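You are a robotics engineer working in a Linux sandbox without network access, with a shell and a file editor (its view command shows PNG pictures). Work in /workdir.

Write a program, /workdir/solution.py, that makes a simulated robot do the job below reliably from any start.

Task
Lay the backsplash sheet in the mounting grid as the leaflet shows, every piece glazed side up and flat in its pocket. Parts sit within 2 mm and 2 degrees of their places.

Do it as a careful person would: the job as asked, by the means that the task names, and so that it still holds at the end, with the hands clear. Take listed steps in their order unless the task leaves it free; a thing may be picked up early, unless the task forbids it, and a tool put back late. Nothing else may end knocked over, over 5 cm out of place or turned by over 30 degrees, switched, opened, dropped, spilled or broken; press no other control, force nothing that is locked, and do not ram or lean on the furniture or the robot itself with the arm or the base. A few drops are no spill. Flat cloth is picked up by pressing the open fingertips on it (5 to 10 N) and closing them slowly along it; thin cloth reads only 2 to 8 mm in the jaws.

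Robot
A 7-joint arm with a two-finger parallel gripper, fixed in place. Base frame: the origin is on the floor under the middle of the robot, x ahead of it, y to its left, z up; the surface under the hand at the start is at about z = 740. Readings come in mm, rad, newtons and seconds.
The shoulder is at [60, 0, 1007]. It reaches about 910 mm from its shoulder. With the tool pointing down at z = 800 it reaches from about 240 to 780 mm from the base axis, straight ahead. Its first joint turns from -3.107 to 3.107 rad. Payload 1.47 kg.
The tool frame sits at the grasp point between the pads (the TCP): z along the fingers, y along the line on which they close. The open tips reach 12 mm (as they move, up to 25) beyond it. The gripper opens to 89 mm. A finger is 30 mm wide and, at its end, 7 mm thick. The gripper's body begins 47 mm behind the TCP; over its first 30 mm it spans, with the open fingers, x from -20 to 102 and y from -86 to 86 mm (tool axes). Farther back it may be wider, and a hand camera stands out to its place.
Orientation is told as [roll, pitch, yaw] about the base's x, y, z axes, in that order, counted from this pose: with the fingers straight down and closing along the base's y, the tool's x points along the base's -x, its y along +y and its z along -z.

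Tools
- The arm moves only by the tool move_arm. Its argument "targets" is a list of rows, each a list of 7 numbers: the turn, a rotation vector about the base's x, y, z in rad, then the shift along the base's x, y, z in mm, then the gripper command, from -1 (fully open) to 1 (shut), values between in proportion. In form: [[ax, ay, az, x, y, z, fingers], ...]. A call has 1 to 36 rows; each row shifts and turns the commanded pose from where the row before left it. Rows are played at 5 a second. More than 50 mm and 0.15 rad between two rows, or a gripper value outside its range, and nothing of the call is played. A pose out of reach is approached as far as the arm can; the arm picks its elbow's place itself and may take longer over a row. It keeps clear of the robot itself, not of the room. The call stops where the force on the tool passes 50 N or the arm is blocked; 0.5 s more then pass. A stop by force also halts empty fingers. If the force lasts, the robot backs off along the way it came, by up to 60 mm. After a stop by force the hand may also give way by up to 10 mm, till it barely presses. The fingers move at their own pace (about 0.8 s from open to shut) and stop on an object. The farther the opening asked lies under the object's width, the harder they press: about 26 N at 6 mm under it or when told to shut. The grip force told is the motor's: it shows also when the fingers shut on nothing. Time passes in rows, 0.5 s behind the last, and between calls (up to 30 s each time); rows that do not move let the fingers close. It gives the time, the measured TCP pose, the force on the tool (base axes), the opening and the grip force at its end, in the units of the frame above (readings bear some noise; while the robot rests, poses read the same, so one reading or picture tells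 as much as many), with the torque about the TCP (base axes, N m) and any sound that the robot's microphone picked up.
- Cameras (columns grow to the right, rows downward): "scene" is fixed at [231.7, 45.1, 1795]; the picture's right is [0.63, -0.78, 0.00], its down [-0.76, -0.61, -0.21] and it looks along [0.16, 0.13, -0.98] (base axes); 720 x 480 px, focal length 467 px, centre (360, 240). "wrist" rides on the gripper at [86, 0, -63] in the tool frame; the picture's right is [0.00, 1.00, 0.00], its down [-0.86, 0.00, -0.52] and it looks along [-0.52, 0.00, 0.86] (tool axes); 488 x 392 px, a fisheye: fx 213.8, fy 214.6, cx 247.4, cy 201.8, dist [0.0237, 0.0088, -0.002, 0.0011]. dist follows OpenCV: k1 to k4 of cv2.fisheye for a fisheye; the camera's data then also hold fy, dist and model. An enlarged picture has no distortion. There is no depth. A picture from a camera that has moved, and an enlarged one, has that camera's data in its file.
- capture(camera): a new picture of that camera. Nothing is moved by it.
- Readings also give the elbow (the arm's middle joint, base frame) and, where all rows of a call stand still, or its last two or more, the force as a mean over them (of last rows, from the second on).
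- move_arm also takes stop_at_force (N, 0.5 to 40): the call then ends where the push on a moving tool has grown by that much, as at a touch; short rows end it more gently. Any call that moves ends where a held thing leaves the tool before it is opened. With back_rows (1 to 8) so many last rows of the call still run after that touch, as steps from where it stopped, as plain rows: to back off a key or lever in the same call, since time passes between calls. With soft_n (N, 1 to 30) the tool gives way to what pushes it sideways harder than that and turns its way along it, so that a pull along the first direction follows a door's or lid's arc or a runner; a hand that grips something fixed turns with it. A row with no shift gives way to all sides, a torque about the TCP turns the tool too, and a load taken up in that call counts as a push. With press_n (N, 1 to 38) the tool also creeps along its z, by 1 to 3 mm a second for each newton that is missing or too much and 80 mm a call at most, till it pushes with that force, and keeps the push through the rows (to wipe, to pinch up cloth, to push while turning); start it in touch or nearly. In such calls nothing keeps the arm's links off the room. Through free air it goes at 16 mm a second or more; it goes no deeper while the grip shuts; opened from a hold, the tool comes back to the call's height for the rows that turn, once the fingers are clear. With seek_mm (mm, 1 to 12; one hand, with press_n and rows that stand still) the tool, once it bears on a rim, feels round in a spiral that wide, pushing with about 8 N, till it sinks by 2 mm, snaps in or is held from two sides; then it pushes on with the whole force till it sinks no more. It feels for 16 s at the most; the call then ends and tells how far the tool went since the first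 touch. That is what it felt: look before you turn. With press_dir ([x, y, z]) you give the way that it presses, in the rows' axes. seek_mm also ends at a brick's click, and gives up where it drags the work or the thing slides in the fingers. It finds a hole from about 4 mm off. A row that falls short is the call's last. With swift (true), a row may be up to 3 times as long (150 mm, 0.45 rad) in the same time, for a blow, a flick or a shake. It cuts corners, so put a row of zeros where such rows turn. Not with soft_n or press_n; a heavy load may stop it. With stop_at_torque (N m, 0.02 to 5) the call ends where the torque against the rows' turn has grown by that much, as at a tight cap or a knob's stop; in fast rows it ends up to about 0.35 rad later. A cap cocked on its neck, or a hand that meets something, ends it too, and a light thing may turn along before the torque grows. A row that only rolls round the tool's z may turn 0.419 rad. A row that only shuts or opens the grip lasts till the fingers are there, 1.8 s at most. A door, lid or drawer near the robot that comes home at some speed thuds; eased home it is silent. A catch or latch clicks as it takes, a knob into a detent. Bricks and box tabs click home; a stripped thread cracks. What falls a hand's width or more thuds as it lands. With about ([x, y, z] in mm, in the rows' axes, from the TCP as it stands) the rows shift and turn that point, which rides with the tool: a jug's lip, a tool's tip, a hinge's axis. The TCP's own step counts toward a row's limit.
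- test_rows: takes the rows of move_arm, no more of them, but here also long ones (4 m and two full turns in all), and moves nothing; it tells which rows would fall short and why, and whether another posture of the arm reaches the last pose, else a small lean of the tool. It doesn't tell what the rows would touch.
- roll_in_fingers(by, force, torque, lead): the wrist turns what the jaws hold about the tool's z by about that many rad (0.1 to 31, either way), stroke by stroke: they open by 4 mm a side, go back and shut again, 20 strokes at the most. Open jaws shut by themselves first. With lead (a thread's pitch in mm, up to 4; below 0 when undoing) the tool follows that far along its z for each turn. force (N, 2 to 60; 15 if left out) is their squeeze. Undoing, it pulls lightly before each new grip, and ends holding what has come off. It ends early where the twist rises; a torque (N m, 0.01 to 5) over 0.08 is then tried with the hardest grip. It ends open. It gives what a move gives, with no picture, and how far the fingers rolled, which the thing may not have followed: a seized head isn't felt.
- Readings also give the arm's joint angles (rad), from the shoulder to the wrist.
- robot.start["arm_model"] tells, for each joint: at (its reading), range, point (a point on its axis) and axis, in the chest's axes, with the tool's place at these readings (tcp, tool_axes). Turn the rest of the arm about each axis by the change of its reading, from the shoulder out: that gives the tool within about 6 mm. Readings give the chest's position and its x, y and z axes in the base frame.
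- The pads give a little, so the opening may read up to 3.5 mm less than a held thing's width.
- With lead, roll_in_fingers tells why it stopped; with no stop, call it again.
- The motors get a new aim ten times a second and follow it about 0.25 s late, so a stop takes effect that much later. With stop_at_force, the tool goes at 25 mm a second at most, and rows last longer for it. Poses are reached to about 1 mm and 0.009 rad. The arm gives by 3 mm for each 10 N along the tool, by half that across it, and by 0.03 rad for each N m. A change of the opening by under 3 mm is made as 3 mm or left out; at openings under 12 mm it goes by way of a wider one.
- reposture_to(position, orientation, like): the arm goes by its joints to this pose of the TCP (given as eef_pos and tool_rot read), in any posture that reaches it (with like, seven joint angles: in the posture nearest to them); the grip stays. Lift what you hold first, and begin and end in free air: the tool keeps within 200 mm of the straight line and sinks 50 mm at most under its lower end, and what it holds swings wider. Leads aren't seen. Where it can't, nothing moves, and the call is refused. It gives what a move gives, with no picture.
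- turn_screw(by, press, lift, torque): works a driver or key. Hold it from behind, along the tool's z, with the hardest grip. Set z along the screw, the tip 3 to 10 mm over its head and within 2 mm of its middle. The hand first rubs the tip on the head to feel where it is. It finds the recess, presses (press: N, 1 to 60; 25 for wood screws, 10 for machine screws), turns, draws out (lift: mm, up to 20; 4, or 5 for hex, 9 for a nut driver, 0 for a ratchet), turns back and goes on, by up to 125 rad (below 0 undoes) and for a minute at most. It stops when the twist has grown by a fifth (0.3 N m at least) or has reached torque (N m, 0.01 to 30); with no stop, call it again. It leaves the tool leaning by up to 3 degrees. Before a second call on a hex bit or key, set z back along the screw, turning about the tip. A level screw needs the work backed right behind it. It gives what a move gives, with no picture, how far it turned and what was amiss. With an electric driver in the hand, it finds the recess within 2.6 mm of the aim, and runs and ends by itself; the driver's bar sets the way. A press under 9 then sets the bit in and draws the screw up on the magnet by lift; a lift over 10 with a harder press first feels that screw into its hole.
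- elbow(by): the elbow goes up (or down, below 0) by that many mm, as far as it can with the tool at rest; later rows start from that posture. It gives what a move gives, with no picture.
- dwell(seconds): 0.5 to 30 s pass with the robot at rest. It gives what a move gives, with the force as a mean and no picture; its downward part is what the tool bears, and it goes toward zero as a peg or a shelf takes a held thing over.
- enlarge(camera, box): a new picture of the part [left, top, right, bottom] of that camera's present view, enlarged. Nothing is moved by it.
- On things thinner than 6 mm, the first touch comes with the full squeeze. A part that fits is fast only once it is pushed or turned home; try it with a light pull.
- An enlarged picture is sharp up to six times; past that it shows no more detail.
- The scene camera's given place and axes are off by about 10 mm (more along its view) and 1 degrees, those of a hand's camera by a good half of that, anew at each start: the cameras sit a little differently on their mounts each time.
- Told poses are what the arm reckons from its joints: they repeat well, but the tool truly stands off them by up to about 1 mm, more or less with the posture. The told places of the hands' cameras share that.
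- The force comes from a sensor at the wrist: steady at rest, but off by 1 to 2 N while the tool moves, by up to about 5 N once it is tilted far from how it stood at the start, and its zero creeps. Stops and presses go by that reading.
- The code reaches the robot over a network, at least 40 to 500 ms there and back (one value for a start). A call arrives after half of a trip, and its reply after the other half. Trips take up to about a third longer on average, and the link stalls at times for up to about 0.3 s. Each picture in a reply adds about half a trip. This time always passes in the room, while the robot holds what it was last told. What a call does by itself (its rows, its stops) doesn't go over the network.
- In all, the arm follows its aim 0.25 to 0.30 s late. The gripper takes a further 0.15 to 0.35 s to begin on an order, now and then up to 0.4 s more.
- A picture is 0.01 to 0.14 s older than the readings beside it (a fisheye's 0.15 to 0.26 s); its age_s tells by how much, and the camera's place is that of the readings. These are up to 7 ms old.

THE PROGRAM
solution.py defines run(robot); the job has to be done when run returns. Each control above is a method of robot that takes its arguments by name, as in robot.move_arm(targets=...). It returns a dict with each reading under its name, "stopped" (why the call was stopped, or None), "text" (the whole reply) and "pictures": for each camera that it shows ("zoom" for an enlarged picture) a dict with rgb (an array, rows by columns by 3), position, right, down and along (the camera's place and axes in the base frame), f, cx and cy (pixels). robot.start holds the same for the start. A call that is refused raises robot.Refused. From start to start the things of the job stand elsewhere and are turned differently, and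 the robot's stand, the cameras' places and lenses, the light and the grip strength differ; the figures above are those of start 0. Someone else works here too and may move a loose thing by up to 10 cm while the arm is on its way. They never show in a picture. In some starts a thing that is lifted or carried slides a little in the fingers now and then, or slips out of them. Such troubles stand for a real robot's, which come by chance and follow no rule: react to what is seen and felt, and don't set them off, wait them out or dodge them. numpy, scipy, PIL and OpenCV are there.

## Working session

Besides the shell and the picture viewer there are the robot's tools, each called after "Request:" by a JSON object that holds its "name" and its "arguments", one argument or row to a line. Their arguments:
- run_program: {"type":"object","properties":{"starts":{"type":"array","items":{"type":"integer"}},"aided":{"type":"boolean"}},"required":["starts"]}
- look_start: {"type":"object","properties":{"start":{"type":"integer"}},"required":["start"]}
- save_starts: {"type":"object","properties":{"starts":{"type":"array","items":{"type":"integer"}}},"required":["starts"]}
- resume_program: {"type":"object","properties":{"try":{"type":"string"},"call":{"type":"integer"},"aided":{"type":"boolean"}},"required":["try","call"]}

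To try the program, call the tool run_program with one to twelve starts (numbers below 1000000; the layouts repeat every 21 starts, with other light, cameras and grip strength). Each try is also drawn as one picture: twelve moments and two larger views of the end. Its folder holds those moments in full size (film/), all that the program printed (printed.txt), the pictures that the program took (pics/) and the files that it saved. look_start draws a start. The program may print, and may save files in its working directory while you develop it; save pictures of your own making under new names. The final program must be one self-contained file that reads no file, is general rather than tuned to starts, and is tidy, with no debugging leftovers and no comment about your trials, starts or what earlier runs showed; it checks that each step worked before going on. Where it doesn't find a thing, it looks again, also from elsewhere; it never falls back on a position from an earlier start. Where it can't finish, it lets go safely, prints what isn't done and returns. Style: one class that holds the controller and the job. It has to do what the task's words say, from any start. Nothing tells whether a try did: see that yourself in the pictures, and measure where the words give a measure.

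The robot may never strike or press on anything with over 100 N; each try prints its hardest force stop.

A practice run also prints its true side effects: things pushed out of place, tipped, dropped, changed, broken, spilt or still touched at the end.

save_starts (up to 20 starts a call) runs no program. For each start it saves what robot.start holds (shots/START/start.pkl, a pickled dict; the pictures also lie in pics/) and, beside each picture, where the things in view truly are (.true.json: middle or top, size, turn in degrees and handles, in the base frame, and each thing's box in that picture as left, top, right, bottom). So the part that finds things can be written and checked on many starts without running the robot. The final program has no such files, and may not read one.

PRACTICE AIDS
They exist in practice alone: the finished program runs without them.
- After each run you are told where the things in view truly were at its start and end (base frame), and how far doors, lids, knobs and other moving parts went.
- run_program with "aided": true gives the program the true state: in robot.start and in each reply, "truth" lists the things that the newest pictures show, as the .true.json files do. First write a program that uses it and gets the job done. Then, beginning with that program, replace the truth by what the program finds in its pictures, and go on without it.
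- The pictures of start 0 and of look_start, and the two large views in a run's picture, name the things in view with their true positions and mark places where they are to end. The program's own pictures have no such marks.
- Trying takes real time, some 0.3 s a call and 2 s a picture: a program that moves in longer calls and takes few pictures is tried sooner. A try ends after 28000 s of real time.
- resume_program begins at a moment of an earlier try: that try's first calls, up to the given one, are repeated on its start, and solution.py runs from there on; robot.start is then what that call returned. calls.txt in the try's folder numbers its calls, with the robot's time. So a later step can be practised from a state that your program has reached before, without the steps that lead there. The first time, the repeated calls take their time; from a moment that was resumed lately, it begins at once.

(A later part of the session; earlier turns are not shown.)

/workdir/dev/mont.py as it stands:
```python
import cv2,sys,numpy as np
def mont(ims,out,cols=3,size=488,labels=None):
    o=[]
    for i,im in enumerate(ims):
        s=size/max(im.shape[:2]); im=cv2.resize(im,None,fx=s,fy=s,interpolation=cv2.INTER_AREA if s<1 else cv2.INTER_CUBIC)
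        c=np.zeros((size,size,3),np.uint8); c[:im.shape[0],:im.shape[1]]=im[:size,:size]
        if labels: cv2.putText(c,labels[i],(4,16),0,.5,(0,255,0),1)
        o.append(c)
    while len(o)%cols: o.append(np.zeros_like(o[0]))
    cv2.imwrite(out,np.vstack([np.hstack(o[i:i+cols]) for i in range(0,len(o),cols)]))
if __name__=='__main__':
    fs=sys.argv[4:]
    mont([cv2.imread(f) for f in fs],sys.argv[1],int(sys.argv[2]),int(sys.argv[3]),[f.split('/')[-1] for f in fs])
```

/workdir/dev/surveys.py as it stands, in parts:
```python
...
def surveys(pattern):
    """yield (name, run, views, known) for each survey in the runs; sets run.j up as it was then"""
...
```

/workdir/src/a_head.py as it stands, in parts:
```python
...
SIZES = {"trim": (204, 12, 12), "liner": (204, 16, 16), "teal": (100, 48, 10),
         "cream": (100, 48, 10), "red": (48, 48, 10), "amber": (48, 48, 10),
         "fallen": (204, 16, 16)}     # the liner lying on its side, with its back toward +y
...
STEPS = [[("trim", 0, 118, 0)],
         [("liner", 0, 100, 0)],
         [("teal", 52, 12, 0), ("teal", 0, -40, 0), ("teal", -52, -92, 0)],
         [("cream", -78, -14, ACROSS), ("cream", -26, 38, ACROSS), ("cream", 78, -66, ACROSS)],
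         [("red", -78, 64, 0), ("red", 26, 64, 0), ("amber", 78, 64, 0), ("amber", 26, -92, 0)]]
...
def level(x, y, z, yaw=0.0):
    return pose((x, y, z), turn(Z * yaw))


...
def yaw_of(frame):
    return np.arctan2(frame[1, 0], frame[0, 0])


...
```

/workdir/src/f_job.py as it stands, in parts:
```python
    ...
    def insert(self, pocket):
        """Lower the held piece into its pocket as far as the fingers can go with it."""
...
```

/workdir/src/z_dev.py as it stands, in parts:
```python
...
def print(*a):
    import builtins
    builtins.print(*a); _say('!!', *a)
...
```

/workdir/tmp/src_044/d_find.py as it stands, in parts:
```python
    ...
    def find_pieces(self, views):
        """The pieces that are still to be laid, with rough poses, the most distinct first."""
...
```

View /workdir/tmp/m.png

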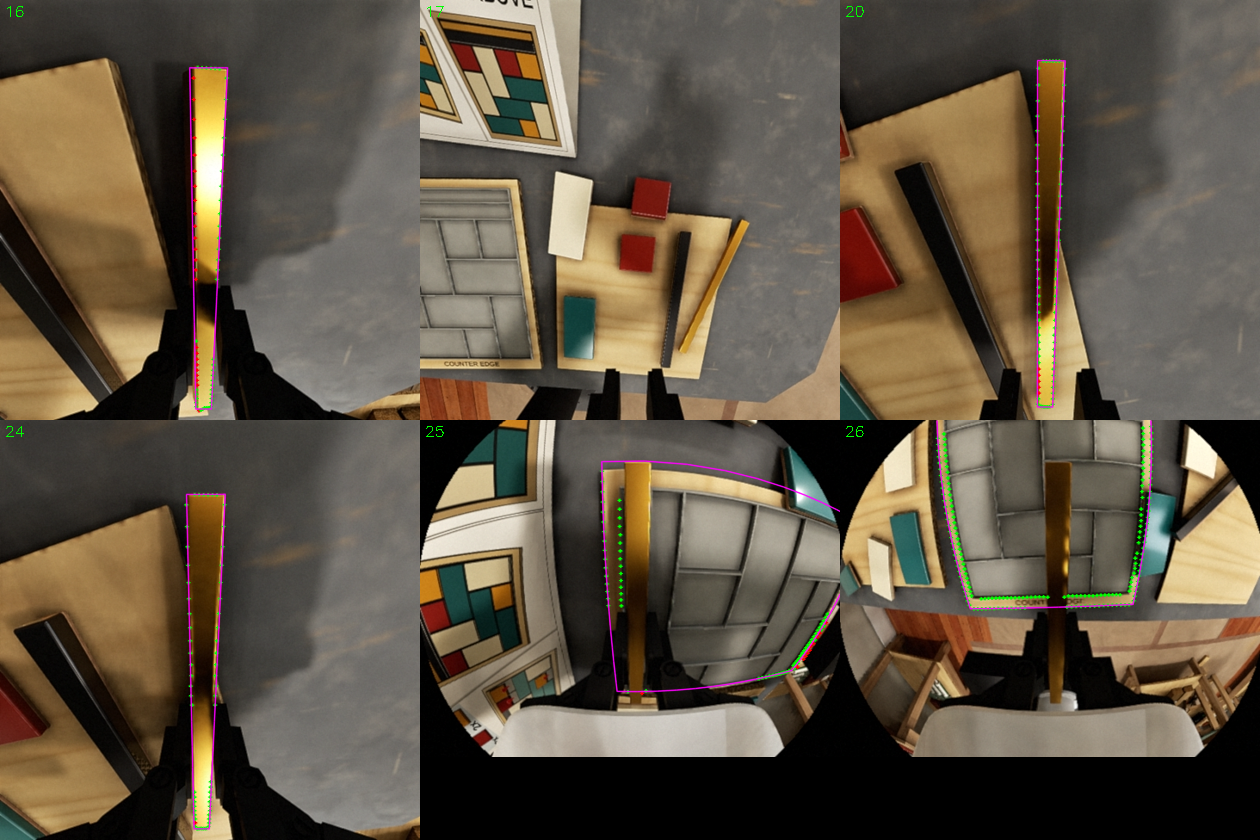

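```bash
cd /workdir; ls dev; sed -n 1,40p dev/rehold.py; sed -n 1,100p src/d_find.py
```

```text
barsoff.sh
base.py
cam.py
ed.py
exp.py
feels.py
holdstats.py
incam.py
landed.py
log.sh
mont.py
off.py
refit.py
rehold.py
ribs.py
show.py
surveys.py
t2.py
t3.py
t4.py
t5.py
t6.py
t_cal.py
t_far.py
t_find.py
t_fit.py
t_hold.py
t_ribs.py
t_roll.py
t_roll2.py
t_slide.py
t_spot.py
t_tone.py
import glob,re,numpy as np,collections,pickle,sys
sys.path.insert(0,'dev')
from show import *
from multiprocessing import Pool
def one(d):
    try: R=Run(d[5:])
    except Exception as e: return []
    j=R.j; j.bias=np.zeros(3)
    v=R.view(0); j.camera=inverse(j.hand)@v.told
    cal=[f for e in R.L for f in e['fits'] if f['kind']=='grid' and 'mount_leeway' in f['k']][-1]
    if len(cal['views'])<6: return []
    j.match_readings([R.view(i) for i in cal['views']])
    out=[]; centres=[]; held=None
    for i,e in enumerate(R.L):
        F=[f for f in e['fits'] if f['kind']!='grid']
        if not F or tuple(F[0]['reaches'])!=(3,2,1.2): continue
        v=R.view(i); hand=v.told@inverse(j.camera); kind=F[0]['kind']; j.mount=F[0]['mount']
        if kind not in BARS: v.blockers=[]
        if len(F)==1:
            held=inverse(hand)@F[0]['out'][0]; centres.append(held[1,3]); held[1,3]=np.median(centres); continue
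        before=hand@held; order=[0,1,2,3,4,5] if abs(held[1,1])>.7 else [1,0,2,4,3,5]
        new=[];old=[]
        for (h,re_,lee),f in zip(CARRIED,F):
            T,q=j.fit_piece([v],kind,before,re_,np.take(lee,order))
            new.append((q-h-.08*abs(offset(before,T)[order[0]]),D(offset(before,T)[order])))
            T,q=f['out']; old.append((q-h-.08*abs(offset(f['frame'],T)[order[0]]),D(offset(before,T)[order])))
        a=max(range(3),key=lambda k:new[k][0]); b=max(range(3),key=lambda k:old[k][0])
        out.append((d[5:],i,kind,a,new[a],b,old[b],offset(j.hand,hand)[:3]))
        if new[a][0]>.4: held=held@pose(*(lambda c:(c[:3],turn(np.radians(c[3:]))))(new[a][1][np.argsort(order)]))
    return out
if __name__=='__main__':
    ds=sorted(sum([glob.glob(f'runs/{p}_*') for p in sys.argv[1:]],[]))
    with Pool(6) as p: O=sum(p.map(one,ds),[])
    print('hand gap',np.mean([o[7] for o in O],0),np.std([o[7] for o in O],0))
    for k in SIZES:
        r=[o for o in O if o[2]==k and o[3]==0 and o[5]==0]
        if r: print(k,len(r),'new q %.2f'%np.mean([o[4][0] for o in r]),'sd',np.std([o[4][1] for o in r],0),'| old q %.2f'%np.mean([o[6][0] for o in r]),np.std([o[6][1] for o in r],0))
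    for o in O:
        if o[3]!=o[5] or o[4][0]<.5 or np.abs(o[4][1]-o[6][1])[[0,2]].max()>.6: print(o[0],o[1],o[2],'new',o[3],'%.2f'%o[4][0],o[4][1],'old',o[5],'%.2f'%o[6][0],o[6][1])
    # ------------------------------------------------------------------ finding things

    def chart(self, views, frame, xs, ys, blockers=()):
        """A map of a level plane, each cell taken from the nearest picture that shows it."""
        points = put(frame, lattice(xs, ys, [0])).reshape(len(xs), len(ys), 3)
        rgb, grey = np.zeros(points.shape, np.float32), np.zeros(points.shape[:2], np.float32)
        nearest = np.full(points.shape[:2], np.inf)
        for view in views:
            colours, seen = self.sample(view, points), self.visible(view, points, blockers)
            red, yellow, light = self.tones(colours)
            table = seen & (np.abs(red) < 0.12) & (np.abs(yellow) < 0.12)
            distance = np.linalg.norm(points - self.eye(view), axis=-1)
            use = seen & (distance < nearest)
            rgb[use], nearest[use] = colours[use], distance[use]
            grey[use] = np.percentile(light[table], 40) if table.any() else -1.0
        return SimpleNamespace(rgb=rgb, grey=grey, seen=np.isfinite(nearest), points=points,
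                               frame=frame, cell=xs[1] - xs[0])

    def field(self, chart, kind):
        return np.float32(self.likeness(kind, chart.rgb, chart.grey) * chart.seen)

    @staticmethod
    def band(field, angle, cell, bands):
        """A map scored against a turned template.

        Bands are rectangles (length, width, shift along y, weight); each counts with the mean
        of the field over what the ones before it leave free.
        """
        half = int(max(np.hypot(b[0] / 2, b[1] / 2 + abs(b[2])) for b in bands) / cell) + 2
        xs, ys = np.mgrid[-half:half + 1, -half:half + 1] * cell
        u, v = xs * np.cos(angle) + ys * np.sin(angle), ys * np.cos(angle) - xs * np.sin(angle)
        kernel, taken = 0, 0
        for length, width, shift, weight in bands:
            inside = np.minimum(length / 2 - np.abs(u), width / 2 - np.abs(v - shift))
            share = np.clip(ramp(inside, -cell / 2, cell / 2) - taken, 0, 1)
            kernel, taken = kernel + weight * share / share.sum(), taken + share
        return cv2.filter2D(field, -1, np.float32(kernel), borderType=cv2.BORDER_CONSTANT)

    def match(self, chart, field, bands, turns, count=1):
        """The best (score, pose) pairs for a template in a map."""
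        scores = [self.band(field, angle, chart.cell, bands) for angle in turns]
        best, which = np.max(scores, 0), np.argmax(scores, 0)
        found = []
        for _ in range(count):
            cell = np.unravel_index(best.argmax(), best.shape)
            frame = level(*chart.points[cell], yaw_of(chart.frame) + turns[which[cell]])
            found.append((float(best[cell]), frame))
            best[np.linalg.norm(chart.points - chart.points[cell], axis=-1) < bands[0][1]] = -1
        return found

    def spot_grid(self, view):
        """The grid's rough pose from its narrow wooden rim, or None if it doesn't show."""
        span = np.arange(-600, 600, 4.0)
        chart = self.chart([view], level(*self.eye(view)[:2], self.table + 12), span, span)
        strips = cv2.morphologyEx(self.field(chart, "wood"), cv2.MORPH_TOPHAT, np.ones((7, 7)))
        bands = [(196, 232, 4, -0.5), (212, 248, 4, 0), (*GRID_SIZE[:2], 0, 1), (246, 290, 0, 0),
                 (266, 310, 0, -0.5)]
        score, frame = self.match(chart, cv2.dilate(strips, np.ones((3, 3))), bands,
                                  np.radians(np.arange(0, 360, 3)))[0]
        self.debug = score
        if (frame[:3, 3] - SHOULDER) @ frame[:3, 1] < 0:
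            frame = frame @ level(0, 0, 0, np.pi)
        return frame if score > 0.45 else None

    def bench_chart(self, views, height, cell, blockers=()):
        """A map of the work area about the grid, at a height over the table."""
        frame = self.grid @ pose(Z * (height - GRID_SIZE[2]))
        return self.chart(views, frame, np.arange(-580, 580, cell), np.arange(-280, 400, cell),
                          blockers)

    def find_leaflet(self, views):
        """The standing leaflet as a list of one leaning box, from its pale lower edge."""
        chart = self.bench_chart(views, 0, 4.0)
        red, yellow, light = self.tones(chart.rgb)
        pale = ramp(light - chart.grey, 0.3, 0.7) * ramp(red + yellow, 0.7, 0.5)
        bands = [(LEAFLET_SIZE[0], 12, 6, 1), (LEAFLET_SIZE[0] + 30, 28, -2, -1)]
        score, foot = self.match(chart, np.float32(pale * chart.seen), bands,
                                 np.radians(np.arange(-45, 46, 1.5)))[0]
        self.debug = score
        size = np.add(LEAFLET_SIZE, (20, 0, 30))
        frame = foot @ pose(axes=turn(-X * np.arctan(LEAFLET_SLOPE))) @ pose(size * (0, 0.5, 0.47))
        return [(frame, size)] if score > 0.68 else []

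    def find_boards(self, views):
        """The boards that the pieces are laid out on, as boxes."""
        chart = self.bench_chart(views, BOARD_SIZE[2], 4.0, self.leaflet + self.grid_boxes())
        length, width, height = BOARD_SIZE
        bands = [(length - 24, width - 24, 0, 0.3), (length, width, 0, 0.7),
                 (length + 20, width + 20, 0, -1)]
        edges = [self.edge(out, BOARD_SIZE[1 - i % 2] - 10, [(BOARD_SIZE[i % 2] / 2, height / 2)])
                 for i, out in enumerate(SIDES)]
        boards = []
        self.debug = []
        for score, frame in self.match(chart, self.field(chart, "wood"), bands,
                                       np.radians(np.arange(-45, 45, 2)), 2):
            self.debug.append(score)
            if score > 0.35:
                frame = self.fit([self.nearest_view(views, frame)], frame @ pose(-Z * height / 2),
                                 edges, (7, 3), self.wood_measure, (5, 5, *[1e-5] * 3, 0.04))[0]
                boards.append((frame, BOARD_SIZE))
```

```bash
cd /workdir; cat src/c_see.py; cut -c1-210 runs/048_start66/dev.txt | grep -v 'track_grid\|cal ' | sed -n 121,200p
```

```text
    # ------------------------------------------------------------------ pictures

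    def view_of(self, picture):
        """A picture with the camera's told pose and with what hides things in it."""
        u, _, v = np.linalg.svd(np.transpose([picture[k] for k in ("right", "down", "along")]))
        return SimpleNamespace(rgb=np.float32(picture["rgb"]), lens=picture,
                               told=pose(picture["position"], u @ v), hand=self.hand,
                               blockers=self.finger_boxes(self.hand, self.reading["opening"]))

    def project(self, view, points):
        """Pixels of points in the base frame."""
        q = put(inverse(view.told @ self.mount), points)
        lens = view.lens
        if "dist" in lens:
            radius = np.hypot(q[..., 0], q[..., 1]) + 1e-9
            angle = np.arctan2(radius, q[..., 2])
            scale = angle * np.polyval([*lens["dist"][::-1], 1], angle ** 2) / radius
        else:
            scale = 1 / np.maximum(q[..., 2], 1e-3)
        return np.stack([lens["f"] * q[..., 0] * scale + lens["cx"] - 0.5,
                         lens.get("fy", lens["f"]) * q[..., 1] * scale + lens["cy"] - 0.5], -1)

    def eye(self, view):
        return (view.told @ self.mount)[:3, 3]

    def sample(self, view, points):
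        """Colours at an array of points."""
        pixels = np.float32(self.project(view, points))
        rows = pixels.reshape(len(pixels), -1, 2)
        colours = cv2.remap(view.rgb, rows, None, cv2.INTER_LINEAR)
        return colours.reshape(*pixels.shape[:-1], 3)

    def visible(self, view, points, blockers=()):
        """Which points lie in the picture with no finger or other box in front of them."""
        pixels = self.project(view, points)
        seen = np.all((pixels > 3) & (pixels < np.array(view.rgb.shape[1::-1]) - 4), -1)
        if "dist" in view.lens:
            seen &= np.linalg.norm(pixels - (view.lens["cx"], view.lens["cy"]), axis=-1) < 228
        rays = points - self.eye(view)
        seen &= rays @ view.hand[:3, 2] > 0.33 * np.linalg.norm(rays, axis=-1)
        for frame, size in (*view.blockers, *blockers):
            start = put(inverse(frame), self.eye(view))
            way = rays @ frame[:3, :3] + 1e-9
            middle, half = -start / way, np.abs(np.divide(size, 2) / way)
            enter, leave = (middle - half).max(-1), (middle + half).min(-1)
            seen &= (enter > leave) | (enter > 1) | (leave < 0)
        return seen

    def tones(self, rgb):
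        """Redness, yellowness and lightness, freed of the colour cast and of the exposure curve."""
        red, green, blue = np.moveaxis(np.log((rgb + 8) / (300 - rgb)), -1, 0)
        return red - green - self.cast[0], green - blue - self.cast[1], (red + green + blue) / 3

    def likeness(self, kind, rgb, grey):
        """How much colours look like a material, 0 to 1; grey is the table's lightness."""
        red, yellow, light = self.tones(rgb)
        light = light - grey
        if kind == "teal":
            return ramp(red, -0.14, -0.32)
        if kind == "red":
            return ramp(red - yellow, 0.3, 0.6)
        if kind == "amber":
            return ramp(yellow, 0.95, 1.3) * ramp(yellow - red, 0.4, 0.7)
        if kind == "trim":
            return ramp(yellow, 0.8, 1.1) * ramp(yellow - red, 0.3, 0.55)
        if kind in BLACK:
            return ramp(light, -0.3, -1.1) * ramp(np.abs(red), 0.55, 0.3)
        if kind == "cream":
            tinted = np.maximum(ramp(yellow, 0.12, 0.24), ramp(light, 1.6, 2.2))
            return (tinted * ramp(light, 0.4, 1.0) * ramp(yellow + red - 0.1 * light, 0.85, 0.6)
                    * ramp(red, -0.3, -0.18))
        return (ramp(yellow, 0.33, 0.52) * ramp(yellow, 1.05, 0.85) * ramp(red, 0.8, 0.6)
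                * ramp(red, 0.05, 0.18) * ramp(light, -1.0, -0.5))

    # ------------------------------------------------------------------ fitting edges

    def trace(self, view, frame, edge, reach, likeness, blockers):
        """Find a straight edge within reach of where a pose puts it.

        Returns how many of its points should show and, for each that does, a row of the point (own
        frame), its plane of sight's outward normal (camera frame), the radius and the uncertainty.
        """
        nothing = np.zeros((0, 8))
        if edge.side < 0 and reach >= 10:
            return 0, nothing
        eye, axes = self.eye(view), frame[:3, :3]
        normals = [unit(np.cross(put(frame, p) - eye, axes @ edge.along)) for p in edge.section]
        normal = normals[0] * np.sign(normals[0] @ axes @ edge.outward or 1.0)
        standing = [edge.side * normal @ (axes @ p) for p in edge.section]
        middle, side_face = edge.section[np.argmax(standing)], max(standing) - standing[0]
        spots = np.linspace(-0.5, 0.5, int(np.clip(edge.length / 4, 6, 36)))
        local = middle + np.outer(spots * edge.length, edge.along)
        points = put(frame, local) + edge.radius * normal
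        seen = self.visible(view, points + normal, blockers) & self.visible(view, points, blockers)
        if seen.sum() < 4:
            return 0, nothing
        spots, local, points = spots[seen], local[seen], points[seen]
        pixel = 1 / np.linalg.norm(self.project(view, points + normal)
                                   - self.project(view, points), axis=1)

        step = max(np.median(pixel) / 2, reach / 16)
        steps, window = int(np.ceil(reach / step)), max(3, int(0.3 * min(reach, 8) / step))
        shifts = np.arange(-steps - window - 3, steps + window + 4) * step
        spread = np.linspace(-0.4, 0.4, 5) * min(edge.length / 6, 4)
        strip = self.sample(view, points[:, None, None] + shifts[:, None, None] * normal
                            + spread[:, None] * (axes @ edge.along)).mean(2)
        like = likeness(strip)
        fall = np.r_[np.ones(window), 0, -np.ones(window)][None] / window
        change = np.linalg.norm(np.gradient(np.log(strip + 20), axis=1), axis=2)
        evidence = cv2.filter2D(np.float32(like), -1, fall) + 0.5 * change / (change + 0.1)

        ends = np.arange(-steps, steps + 1)
        share = ramp(spots, spots[0], spots[-1])
        lines = np.rint(ends[:, None, None] * (1 - share) + ends[:, None] * share)
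        lines = lines.astype(int).reshape(-1, len(spots)) + len(shifts) // 2
        rows = np.arange(len(spots))
        support = evidence[rows, lines].mean(1)
        if support.max() < 0.25:
            return len(spots), nothing

        near = strip[rows[:, None], lines[support.argmax()][:, None] + np.arange(-4, 5)]
        contrast = near[:, -2:].mean(1) - near[:, :2].mean(1)
        slope = np.maximum(np.einsum("ijk,ik->ij", np.diff(near, axis=1), contrast), 0) ** 2 + 1e-9
        found = shifts[lines[support.argmax()]] + step * (slope @ np.arange(-3.5, 4)) / slope.sum(1)
        sharp = np.linalg.norm(contrast, axis=1) > 10
        planes = np.cross(points + found[:, None] * normal - eye, axes @ edge.along)
        planes *= (np.sign(planes @ normal) / np.linalg.norm(planes, axis=1))[:, None]
        error = edge.error + edge.mirror * side_face + 0.2 * np.maximum(pixel, step)
        return len(spots), np.c_[local, planes @ (view.told @ self.mount)[:3, :3],
                                 np.full(len(local), edge.radius), error][sharp]

    def solve(self, marks, frame, prior, leeway, mount_leeway=None):
        """The pose (and the camera's mount, given leeway) that best fits traced edges.

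        Also returns, for each edge, how many of its points agree with that pose.
        """
        leeway = np.r_[leeway, mount_leeway or [1e-6] * 6]
        for softness in (12, 8, 5, 3, 2, 2):
            slopes, misses, agreeing = [], [], []
            for view, rows in marks:
                seen_from = inverse(view.told @ self.mount) @ frame
                local, plane, radius, error = rows[:, :3], rows[:, 3:6], rows[:, 6], rows[:, 7]
                q, own = put(seen_from, local), plane @ seen_from[:3, :3]
                miss = (np.sum(plane * q, 1) + radius) / error
                weight = np.sqrt(3 / max(len(rows), 6)) / (1 + (miss / softness) ** 2)
                slope = np.c_[own, np.cross(local, own), -plane, -np.cross(q, plane)]
                slopes.append(slope * (weight / error)[:, None] * leeway)
                misses.append(miss * weight)
                agreeing.append(np.sum(np.abs(miss) < 3.5))
            drift = np.r_[offset(prior, frame), offset(np.eye(4), self.mount)] / leeway
            if mount_leeway is None:
                drift[6:] = 0
            change = np.linalg.lstsq(np.vstack([*slopes, np.eye(12)]),
                                     -np.concatenate([*misses, drift]), rcond=None)[0] * leeway
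            frame = nudged(frame, change[:6])
            if mount_leeway:
                self.mount = nudged(self.mount, change[6:])
        return frame, np.array(agreeing)

    def fit(self, views, frame, edges, reaches, likeness, leeway, blockers=(), mount_leeway=None):
        """Fit a pose to edges in pictures, coarse to fine.

        Also returns how many points bear it out and how many should, by picture and edge.
        """
        prior = frame
        for reach in reaches:
            marks, expected = [], []
            for view in views:
                measure = likeness(view, frame)
                for edge in edges:
                    count, rows = self.trace(view, frame, edge, reach, measure, blockers)
                    marks.append((view, rows))
                    expected.append(count)
            frame, agreeing = self.solve(marks, frame, prior, leeway, mount_leeway)
        self.marks = marks
        return frame, agreeing.reshape(len(views), -1), np.reshape(expected, (len(views), -1))

    @staticmethod
    def edge(outward, length, section, radius=0.0, side=1, error=0.08, mirror=0.0):
        """An edge facing outward.

        Of the points in its cross-section (distance out, height), the one that stands out most in
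        the picture (least, with side -1) is the one that shows. A side face that mirrors its
        surroundings adds a share of its apparent width to the error.
        """
        return SimpleNamespace(outward=outward, along=np.cross(Z, outward), length=length,
                               section=[outward * out + Z * up for out, up in section],
                               radius=radius, side=side, error=error, mirror=mirror)

    def fit_grid(self, views, frame, reaches, leeway=(20, 20, 1e-3, 1e-5, 1e-5, 0.1), **more):
        """Fit the grid by the inner and outer edges of its wooden rim.

        Also returns the least share of agreeing points: along x, along y, in the last picture.
        """
        edges = []
        for i, out in enumerate(SIDES):
            half, length, rib = GRID_SIZE[i % 2] / 2, GRID_SIZE[1 - i % 2], OUTER_RIBS[i]
            edges.append(self.edge(out, length - 12, [(half, 0)]))
            section = [(-rib - 1.5, 0), (-rib - 1.5, RIB_HEIGHT - 1), (-rib - 0.5, RIB_HEIGHT)]
            edges.append(self.edge(-out, length - 48, section, side=-1, error=0.7))
        frame, agreeing, expected = self.fit(views, frame, edges, reaches, self.wood_measure,
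                                             leeway, **more)
        lengthwise = np.array([edge.along[0] != 0 for edge in edges])
        return frame, min(agreeing[part].sum() / max(expected[part].sum(), 1)
                          for part in (np.s_[:, lengthwise], np.s_[:, ~lengthwise], -1))

    def fit_piece(self, views, kind, frame, reaches, leeway, blockers=()):
        """Fit a piece by the outline of its glaze, a box with rounded edges.

        Also returns the mean share of agreeing points on an edge, in all pictures or in the last.
        """
        size = SIZES[kind]
        radius, back = (0.4, 0) if kind == "trim" else (1.3, BACK_THICKNESS)
        inset, error = MIRRORED_RIMS.get(kind, (0, 0.15))
        error += 0.12 * (len(views) > 1)            # the camera's poses don't quite match
        top, bottom = size[2] / 2 - radius, back + radius - size[2] / 2
        sections = [[(size[i % 2] / 2 - radius, up) for up in (top, bottom)] for i in range(4)]
        if kind == "fallen":
            sections[1] = [(size[1] / 2 - back - radius, top)]
        edges = [self.edge(out, size[1 - i % 2] - 5, sections[i], radius - inset, error=error,
                           mirror=0.3) for i, out in enumerate(SIDES)]
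        frame, agreeing, expected = self.fit(
            views, frame, edges, reaches, lambda view, at: self.glaze_measure(view, kind, at),
            leeway, blockers)
        shares, shown = agreeing / np.maximum(expected, 1), expected > 0
        return frame, min(shares[part].sum() / max(shown[part].sum(), 1) for part in (..., -1))

    def shows_back(self, views, frame):
        """Whether the pale, reddish back of a fallen liner shows along its upper edge."""
        length, width, height = SIZES["fallen"]
        view = min(views, key=lambda view: self.eye(view) @ frame[:3, 1])
        ys = width / 2 + np.array([-0.65, -0.35, 0.5, 0.9]) * BACK_THICKNESS
        points = put(frame, lattice(np.linspace(-0.45, 0.45, 30) * length, ys, [height / 2]))
        red, yellow, light = self.tones(self.sample(view, points).reshape(30, 2, 2, 3).mean(2))
        stripe, beyond = (light / 2 + red - yellow).T
        self.debug = np.median(red[:, 0]), np.median((red - yellow)[:, 0]), np.median(stripe - beyond)
        return (np.median(red[:, 0]) > 0.18 and np.median(red[:, 0] - yellow[:, 0]) > -0.12
                and np.median(stripe - beyond) > 0.15)

    def glaze_measure(self, view, kind, frame):
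        """How much colours look like a piece's glaze, in the light that falls on it."""
        face = self.tones(self.sample(view, self.face_points(kind, frame)))
        red, yellow, light = np.median(face, 1)
        grey = light + (1.3 if kind in BLACK else -1.7)
        warmth = max(red + yellow, 0.3) if kind == "cream" else np.inf      # wood is warmer
        return lambda rgb: (self.likeness(kind, rgb, grey)
                            * ramp(np.add(*self.tones(rgb)[:2]) - warmth, 0.36, 0.18))

    @staticmethod
    def face_points(kind, frame):
        length, width, height = SIZES[kind]
        return put(frame, lattice(np.linspace(-0.4, 0.4, 9) * length,
                                  np.linspace(-0.25, 0.25, 3) * width, [height / 2]))

   settle True  [-0.47  0.85 -0.3  -0.23 -0.12  0.27]
   push [ 7.4   0.59 -0.  ] [-0.89 -0.28 20.4 ] #105
   settle True [-0.05 -1.11  0.67] [-0.01  0.22  0.17  0.15  0.    0.25]
   push [-9.86 -0.78  0.  ] [ 0.83 -0.03 20.34] #105
   feel 5.80 #105
   settle True  [-0.09 -0.31  0.   -0.11  0.   -0.  ]
   push [ 7.4  0.6 -0. ] [-0.11 -0.39 20.1 ] #107
   settle True [-0.45  0.33  1.6 ] [-1.15  0.08  1.51] [ 0.18 -0.3  -1.29] [ 1.11  0.19 -1.  ] [-0.01 -0.11  0.71 -0.08  0.   -0.11]
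   push [-9.86 -0.8   0.  ] [ 0.62 -0.08 19.24] #107
   feel 4.50 #107
   confirm False None #108
!! Looking again: the liner piece didn't go into its pocket
   find_pieces trim* liner 0.41 0.21 0.16 0.15 #111
   locate liner [592.33  43.29 788.48] yaw95.4 tilt12.8 | free [592.33  43.29 788.48] yaw95.4 tilt12.9 0.85 #112
   shows_back False 0.01 -0.04 -0.09 #114
   shows_back True 0.47 -0.02 0.35 #114
   locate fallen [591.35  37.05 765.01] yaw-85.9 tilt0.0 | free [590.87  37.64 769.01] yaw-85.8 tilt3.6 0.88 757.00 0.87 #114
   settle True  [ 0.25 -0.32 -0.1   0.11 -0.   -0.01]
   pick RAISED the jaws missed the fallen piece [591.98  36.83 794.6 ] #114
!! Looking again: the jaws missed the fallen piece
   find_pieces trim* liner 0.26 0.22 0.19 0.17 #117
   locate RAISED the liner piece isn't where it was seen [530.09 416.96 754.84] yaw179.2 tilt25.2 0.50 752.00 0.49 740.00 0.41 #118
!! Looking again: the liner piece isn't where it was seen
   find_pieces trim* liner 0.23 0.22 0.20 0.19 #121
   locate RAISED the liner piece isn't where it was seen [329.08 242.35 748.11] yaw90.1 tilt0.1 0.25 740.00 0.25 #122
!! Looking again: the liner piece isn't where it was seen
   find_pieces trim* liner 0.42 0.17 0.16 0.13 #125
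   locate liner [585.59  78.69 760.  ] yaw94.6 tilt0.0 | free [585.55  79.12 760.53] yaw94.5 tilt2.2 0.65 752.00 0.63 752.04 0.63 740.00 0.64 757.00 0.62 #126
   shows_back False 0.02 -0.01 -0.07 #128
   shows_back False 0.35 -0.53 -0.16 #128
   locate RAISED the liner piece isn't where it was seen [586.43  77.52 763.39] yaw93.9 tilt4.0 0.56 752.00 0.58 752.04 0.58 740.00 0.56 757.00 0.57 #128
!! Looking again: the liner piece isn't where it was seen
   find_pieces trim* liner 0.20 0.18 0.18 0.16 #131
   locate liner [592.99  38.72 772.9 ] yaw94.6 tilt1.5 | free [592.99  38.72 772.9 ] yaw94.6 tilt23.7 0.91 #132
   shows_back False 0.00 -0.05 -0.09 #134
   shows_back True 0.55 0.01 0.21 #134
   locate fallen [591.68  36.88 765.01] yaw-85.6 tilt0.0 | free [591.02  37.84 770.  ] yaw-85.4 tilt3.0 0.79 752.04 0.73 757.00 0.87 #134
   settle True [ 0.23  0.22 -0.9 ] [ 0.36 -0.07  0.6 ] [-0.24 -0.12  0.   -0.   -0.    0.05]
   pick RAISED the jaws missed the fallen piece [591.88  37.13 794.4 ] #134
!! Looking again: the jaws missed the fallen piece
   find_pieces trim* liner 0.33 0.19 0.15 0.12 #137
   locate liner [589.23  36.58 760.08] yaw94.6 tilt0.0 | free [589.49  36.   763.3 ] yaw94.6 tilt2.1 0.85 752.04 0.72 757.00 0.61 #138
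   shows_back False -0.01 -0.01 -0.09 #140
   shows_back False 0.43 -0.17 -0.28 #140
   locate liner [589.64  36.42 764.98] yaw94.3 tilt0.0 | free [590.34  36.68 762.9 ] yaw94.5 tilt2.9 0.69 752.04 0.63 757.00 0.65 #140
   locate liner [590.13  36.28 764.94] yaw94.5 tilt0.0 | free [590.75  36.54 762.91] yaw94.5 tilt4.1 0.86 752.04 0.67 757.00 0.72 #141
   settle True [-0.53 -0.39 -0.53] [ 0.5   0.69  0.03 -0.17  0.23 -0.18]
   pick RAISED the jaws missed the liner piece [589.78  35.63 794.4 ] #141
!! Looking again: the jaws missed the liner piece
   find_pieces trim* liner 0.24 0.18 0.16 0.16 #144
   locate liner [591.87  34.69 772.1 ] yaw94.2 tilt7.0 | free [591.87  34.69 772.1 ] yaw94.2 tilt24.4 0.97 #145
   shows_back False -0.03 0.02 -0.02 #147
   shows_back False 0.47 -0.03 -0.27 #147
   locate liner [589.41  37.41 760.07] yaw94.5 tilt0.0 | free [589.51  37.66 760.92] yaw94.6 tilt2.0 0.64 752.04 0.63 757.00 0.53 #147
   feel 4.60 #147
   settle True [ 0.26 -0.62 -0.8 ] [ 0.15  0.35  0.2   0.   -0.23  0.09]
   push [ 7.4   0.58 -0.  ] [-1.92 -0.51 19.6 ] #149
   settle True [ 0.34 -1.18  0.07] [0.14 0.63 0.45 0.14 0.17 0.23]
   push [-9.86 -0.77  0.  ] [ 0.61  0.07 19.45] #149
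   feel 5.80 #149
   settle True  [ 0.03  0.07 -0.3  -0.06 -0.    0.25]
   push [ 7.4  0.6 -0. ] [-2.16 -0.66 20.7 ] #151
   settle True [ 0.35 -0.71  0.84] [-0.15  0.15  0.11  0.09  0.17  0.17]
   push [-9.86 -0.8   0.  ] [ 0.17 -0.16 19.44] #151
   feel -0.10 #151
   confirm True 0.86 #152
   fill ===== liner t 783.60 [ 0.37 -0.3   0.02 -0.03] #152
   inspect True #153
!! The sheet is laid.
```

```bash
cd /workdir; sed -n 1,40p dev/show.py; cat dev/surveys.py | head -40
```

```text
import sys,pickle,glob,numpy as np,cv2
sys.path.insert(0,'/workdir/dev')
from mont import mont
def load():
    src=''.join(open(f'/workdir/src/{p}.py').read() for p in 'a_head b_arm c_see d_find e_plan f_job'.split())
    g={}; exec(compile(src,'sol','exec'),g); return g
g=load(); globals().update({k:v for k,v in g.items() if not k.startswith('__')})
np.set_printoptions(precision=2,suppress=True,linewidth=200)
def D(v): return v*[1,1,1,57.3,57.3,57.3]
class Run:
    def __init__(s,n):
        s.dir=sorted(glob.glob(f'/workdir/runs/{int(n):03d}_*' if str(n).isdigit() else f'/workdir/runs/{n}'))[0]
        d=pickle.load(open(s.dir+'/log.pkl','rb')); s.d=d; s.L=d['log']
        j=s.j=SheetLayer.__new__(SheetLayer); j.table=d['table']; j.grid=d['grid']; j.leaflet=d['leaflet']; j.boards=d['boards']; j.loose=[]; j.false_leads=[]; j.held=None; j.pockets=[]; j.bias=np.zeros(3)
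        f=[f for e in s.L for f in e['fits']][-1]; j.mount=f['mount']; j.cast=f['cast']
    def view(s,i):
        s.j.reading=s.L[i]['r']; return s.j.view_of(s.L[i]['pic'])
    def redo(s,f,**over):
        f=dict(f,**over); j=s.j; j.mount=f.get('mount0',f['mount']); j.cast=f['cast']; V=[s.view(i) for i in f['views']]
        if f['kind']=='grid': r=j.fit_grid(V,f['frame'],f['reaches'],*f['a'],**f['k'])
        else: r=j.fit_piece(V,f['kind'],f['frame'],f['reaches'],f['leeway'],f['blockers'])
        return V,r
    def draw(s,i,k=-1,size=640):
        e=s.L[i]; im=e['pic']['rgb'][...,::-1]; sc=size/im.shape[1]; im=cv2.resize(im,None,fx=sc,fy=sc,interpolation=cv2.INTER_CUBIC)
        if not e['fits']: return im
        f=e['fits'][k]; V,(T,q)=s.redo(f); j=s.j; v=V[-1]
        for vv,rows in j.marks:
            if vv is not v or not len(rows): continue
            C=v.told@j.mount; P=put(T,rows[:,:3]); n=rows[:,3:6]@C[:3,:3].T
            miss=np.sum(n*(P-C[:3,3]),1)+rows[:,6]
            for p,m,er in zip(j.project(v,P+n*(rows[:,6]-miss)[:,None]),miss,rows[:,7]):
                cv2.circle(im,tuple(np.int32(((p+.5)*sc-.5)*16)),20,(0,255,0) if abs(m)<3.5*er else (0,0,255),-1,cv2.LINE_AA,4)
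        sz=SIZES.get(f['kind'],(232,276,0)); c=np.array([[-1,-1,1],[1,-1,1],[1,1,1],[-1,1,1],[-1,-1,1]])*np.array(sz)/2
        P=np.concatenate([np.linspace(c[a],c[a+1],12) for a in range(4)])
        cv2.polylines(im,[np.int32(np.clip((j.project(v,put(T,P))+.5)*sc-.5,-1e4,1e4)*16)],False,(255,0,255),1,cv2.LINE_AA,4)
        return im
if __name__=='__main__':
    R=Run(sys.argv[1]); ids=sys.argv[4:]; size=int(sys.argv[3])
    ims=[R.L[int(i[:-1])]['pic']['rgb'][...,::-1].copy() if i.endswith('r') else R.draw(int(i),size=size) for i in ids]
    mont(ims,'/workdir/tmp/m.png',int(sys.argv[2]),size,ids)
from show import *
import re,json,os
def surveys(pattern):
    """yield (name, run, views, known) for each survey in the runs; sets run.j up as it was then"""
    for d in sorted(glob.glob('/workdir/runs/'+pattern)):
        if not os.path.exists(d+'/dev.txt'): continue
        R=Run(os.path.basename(d)); lines=open(d+'/dev.txt').read().split('\n'); j=R.j
        s=int(d.split('start')[1])%21
        truth=[t for f in glob.glob(f'/workdir/shots/{s}/pics/000_*.true.json') for t in json.load(open(f))['things'] if 'board' not in t['name'] and 'grid' not in t['name'] and 'leaflet' not in t['name']]
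        known=[('?',np.array(t['centre']),t['yaw']) for t in truth]
        for l in lines:
            m=re.match(r'\s+locate (\w+) \[(.*?)\] yaw(\S+) .* (\d\.\d\d) #',l)
            if m and float(re.search(r'free \[.*?\] \S+ \S+ (\S+)',l)[1])>0.85: known.append((m[1],np.array(m[2].split(),float),float(m[3])))
        filled=0; done=set()
        for l in lines:
            if 'fill =====' in l: filled+=1
            if 'find_pieces trim' in l:
                n=int(l.split('#')[1])
                mids=[i for i in range(max(n-6,0),n+1) if any(f['kind']=='grid' and f['reaches']==(8,4,2.5) for f in R.L[i]['fits'])]
                m=mids[-1]; f=R.L[m]['fits'][0]; j.mount=f['mount']; j.cast=f['cast']
                j.grid=[f for i in range(m,n+1) for f in R.L[i]['fits'] if f['kind']=='grid'][-1]['out'][0]
                j.pockets=[SimpleNamespace(kind=kind, place=level(x, y, SIZES[kind][2] / 2, angle), filled=False) for step in STEPS for kind,x,y,angle in step]
                for p in j.pockets[:filled]: p.filled=True
                yield f'{os.path.basename(d)}#{m}',R,[R.view(i) for i in (m-1,m,m+1)],known
def right(kind,T,known):
    per=90 if kind in('red','amber') else 180
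    return any(k in(kind,'?') and np.linalg.norm(c[:2]-T[:2,3])<11 and abs((np.degrees(yaw_of(T))-y+per/2)%per-per/2)<11 for k,c,y in known)
def chart_image(j,views,marks):
    ch=j.bench_chart(views,22,2.0,j.leaflet); im=np.uint8(ch.rgb[...,::-1]).copy()
    for T,size,col in marks:
        P=put(inverse(j.grid)@T,np.array([[-1,-1,0],[1,-1,0],[1,1,0],[-1,1,0]])*np.array(size)/2)
        cv2.polylines(im,[np.int32(np.c_[(P[:,1]+280)/2,(P[:,0]+580)/2]*16)],True,col,1,cv2.LINE_AA,4)
    return np.ascontiguousarray(im.transpose(1,0,2)[::-1])
if __name__=='__main__':
    ims=[]; T_={k:[] for k in SIZES}; F_={k:[] for k in SIZES}
    for pat in sys.argv[1:]:
      for name,R,views,known in surveys(pat):
        j=R.j; marks=[]; bad=[]
        P=j.find_pieces(views)
        for p in P:
```

```bash
cd /workdir/dev; cat > /tmp/q.py <<'E'
import sys; sys.path.insert(0,'/workdir/dev')
from surveys import *
for name,R,views,known in surveys('048_start66'):
    j=R.j; j.pockets=j.pockets[:2]
    j.find_pieces(views)
    print(name,[(round(s,2),T[:3,3].round(),round(np.degrees(yaw_of(T)))) for s,T in j.debug['liner'][:3]])
    if name.endswith('#18'):
        j.pockets=[SimpleNamespace(kind=kind, place=level(x, y, SIZES[kind][2] / 2, angle), filled=False) for step in STEPS for kind,x,y,angle in step]
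        j.find_pieces(views); print('  all kinds',[(round(s,2),T[:3,3].round(),round(np.degrees(yaw_of(T)))) for s,T in j.debug['liner'][:3]])
        break
E
python3 /tmp/q.py
```

```text
048_start66#7 [(np.float64(0.84), array([ 492., -318.,  757.]), 0), (np.float64(0.24), array([322.,  79., 757.]), 90), (np.float64(0.22), array([322.,  57., 757.]), 90)]
048_start66#18 [(np.float64(0.34), array([527., 414., 757.]), 0), (np.float64(0.3), array([ 494., -319.,  757.]), 0), (np.float64(0.27), array([ 442., -127.,  757.]), 177)]
  all kinds [(np.float64(0.34), array([527., 414., 757.]), 0), (np.float64(0.3), array([ 494., -319.,  757.]), 0), (np.float64(0.27), array([ 442., -127.,  757.]), 177)]
```

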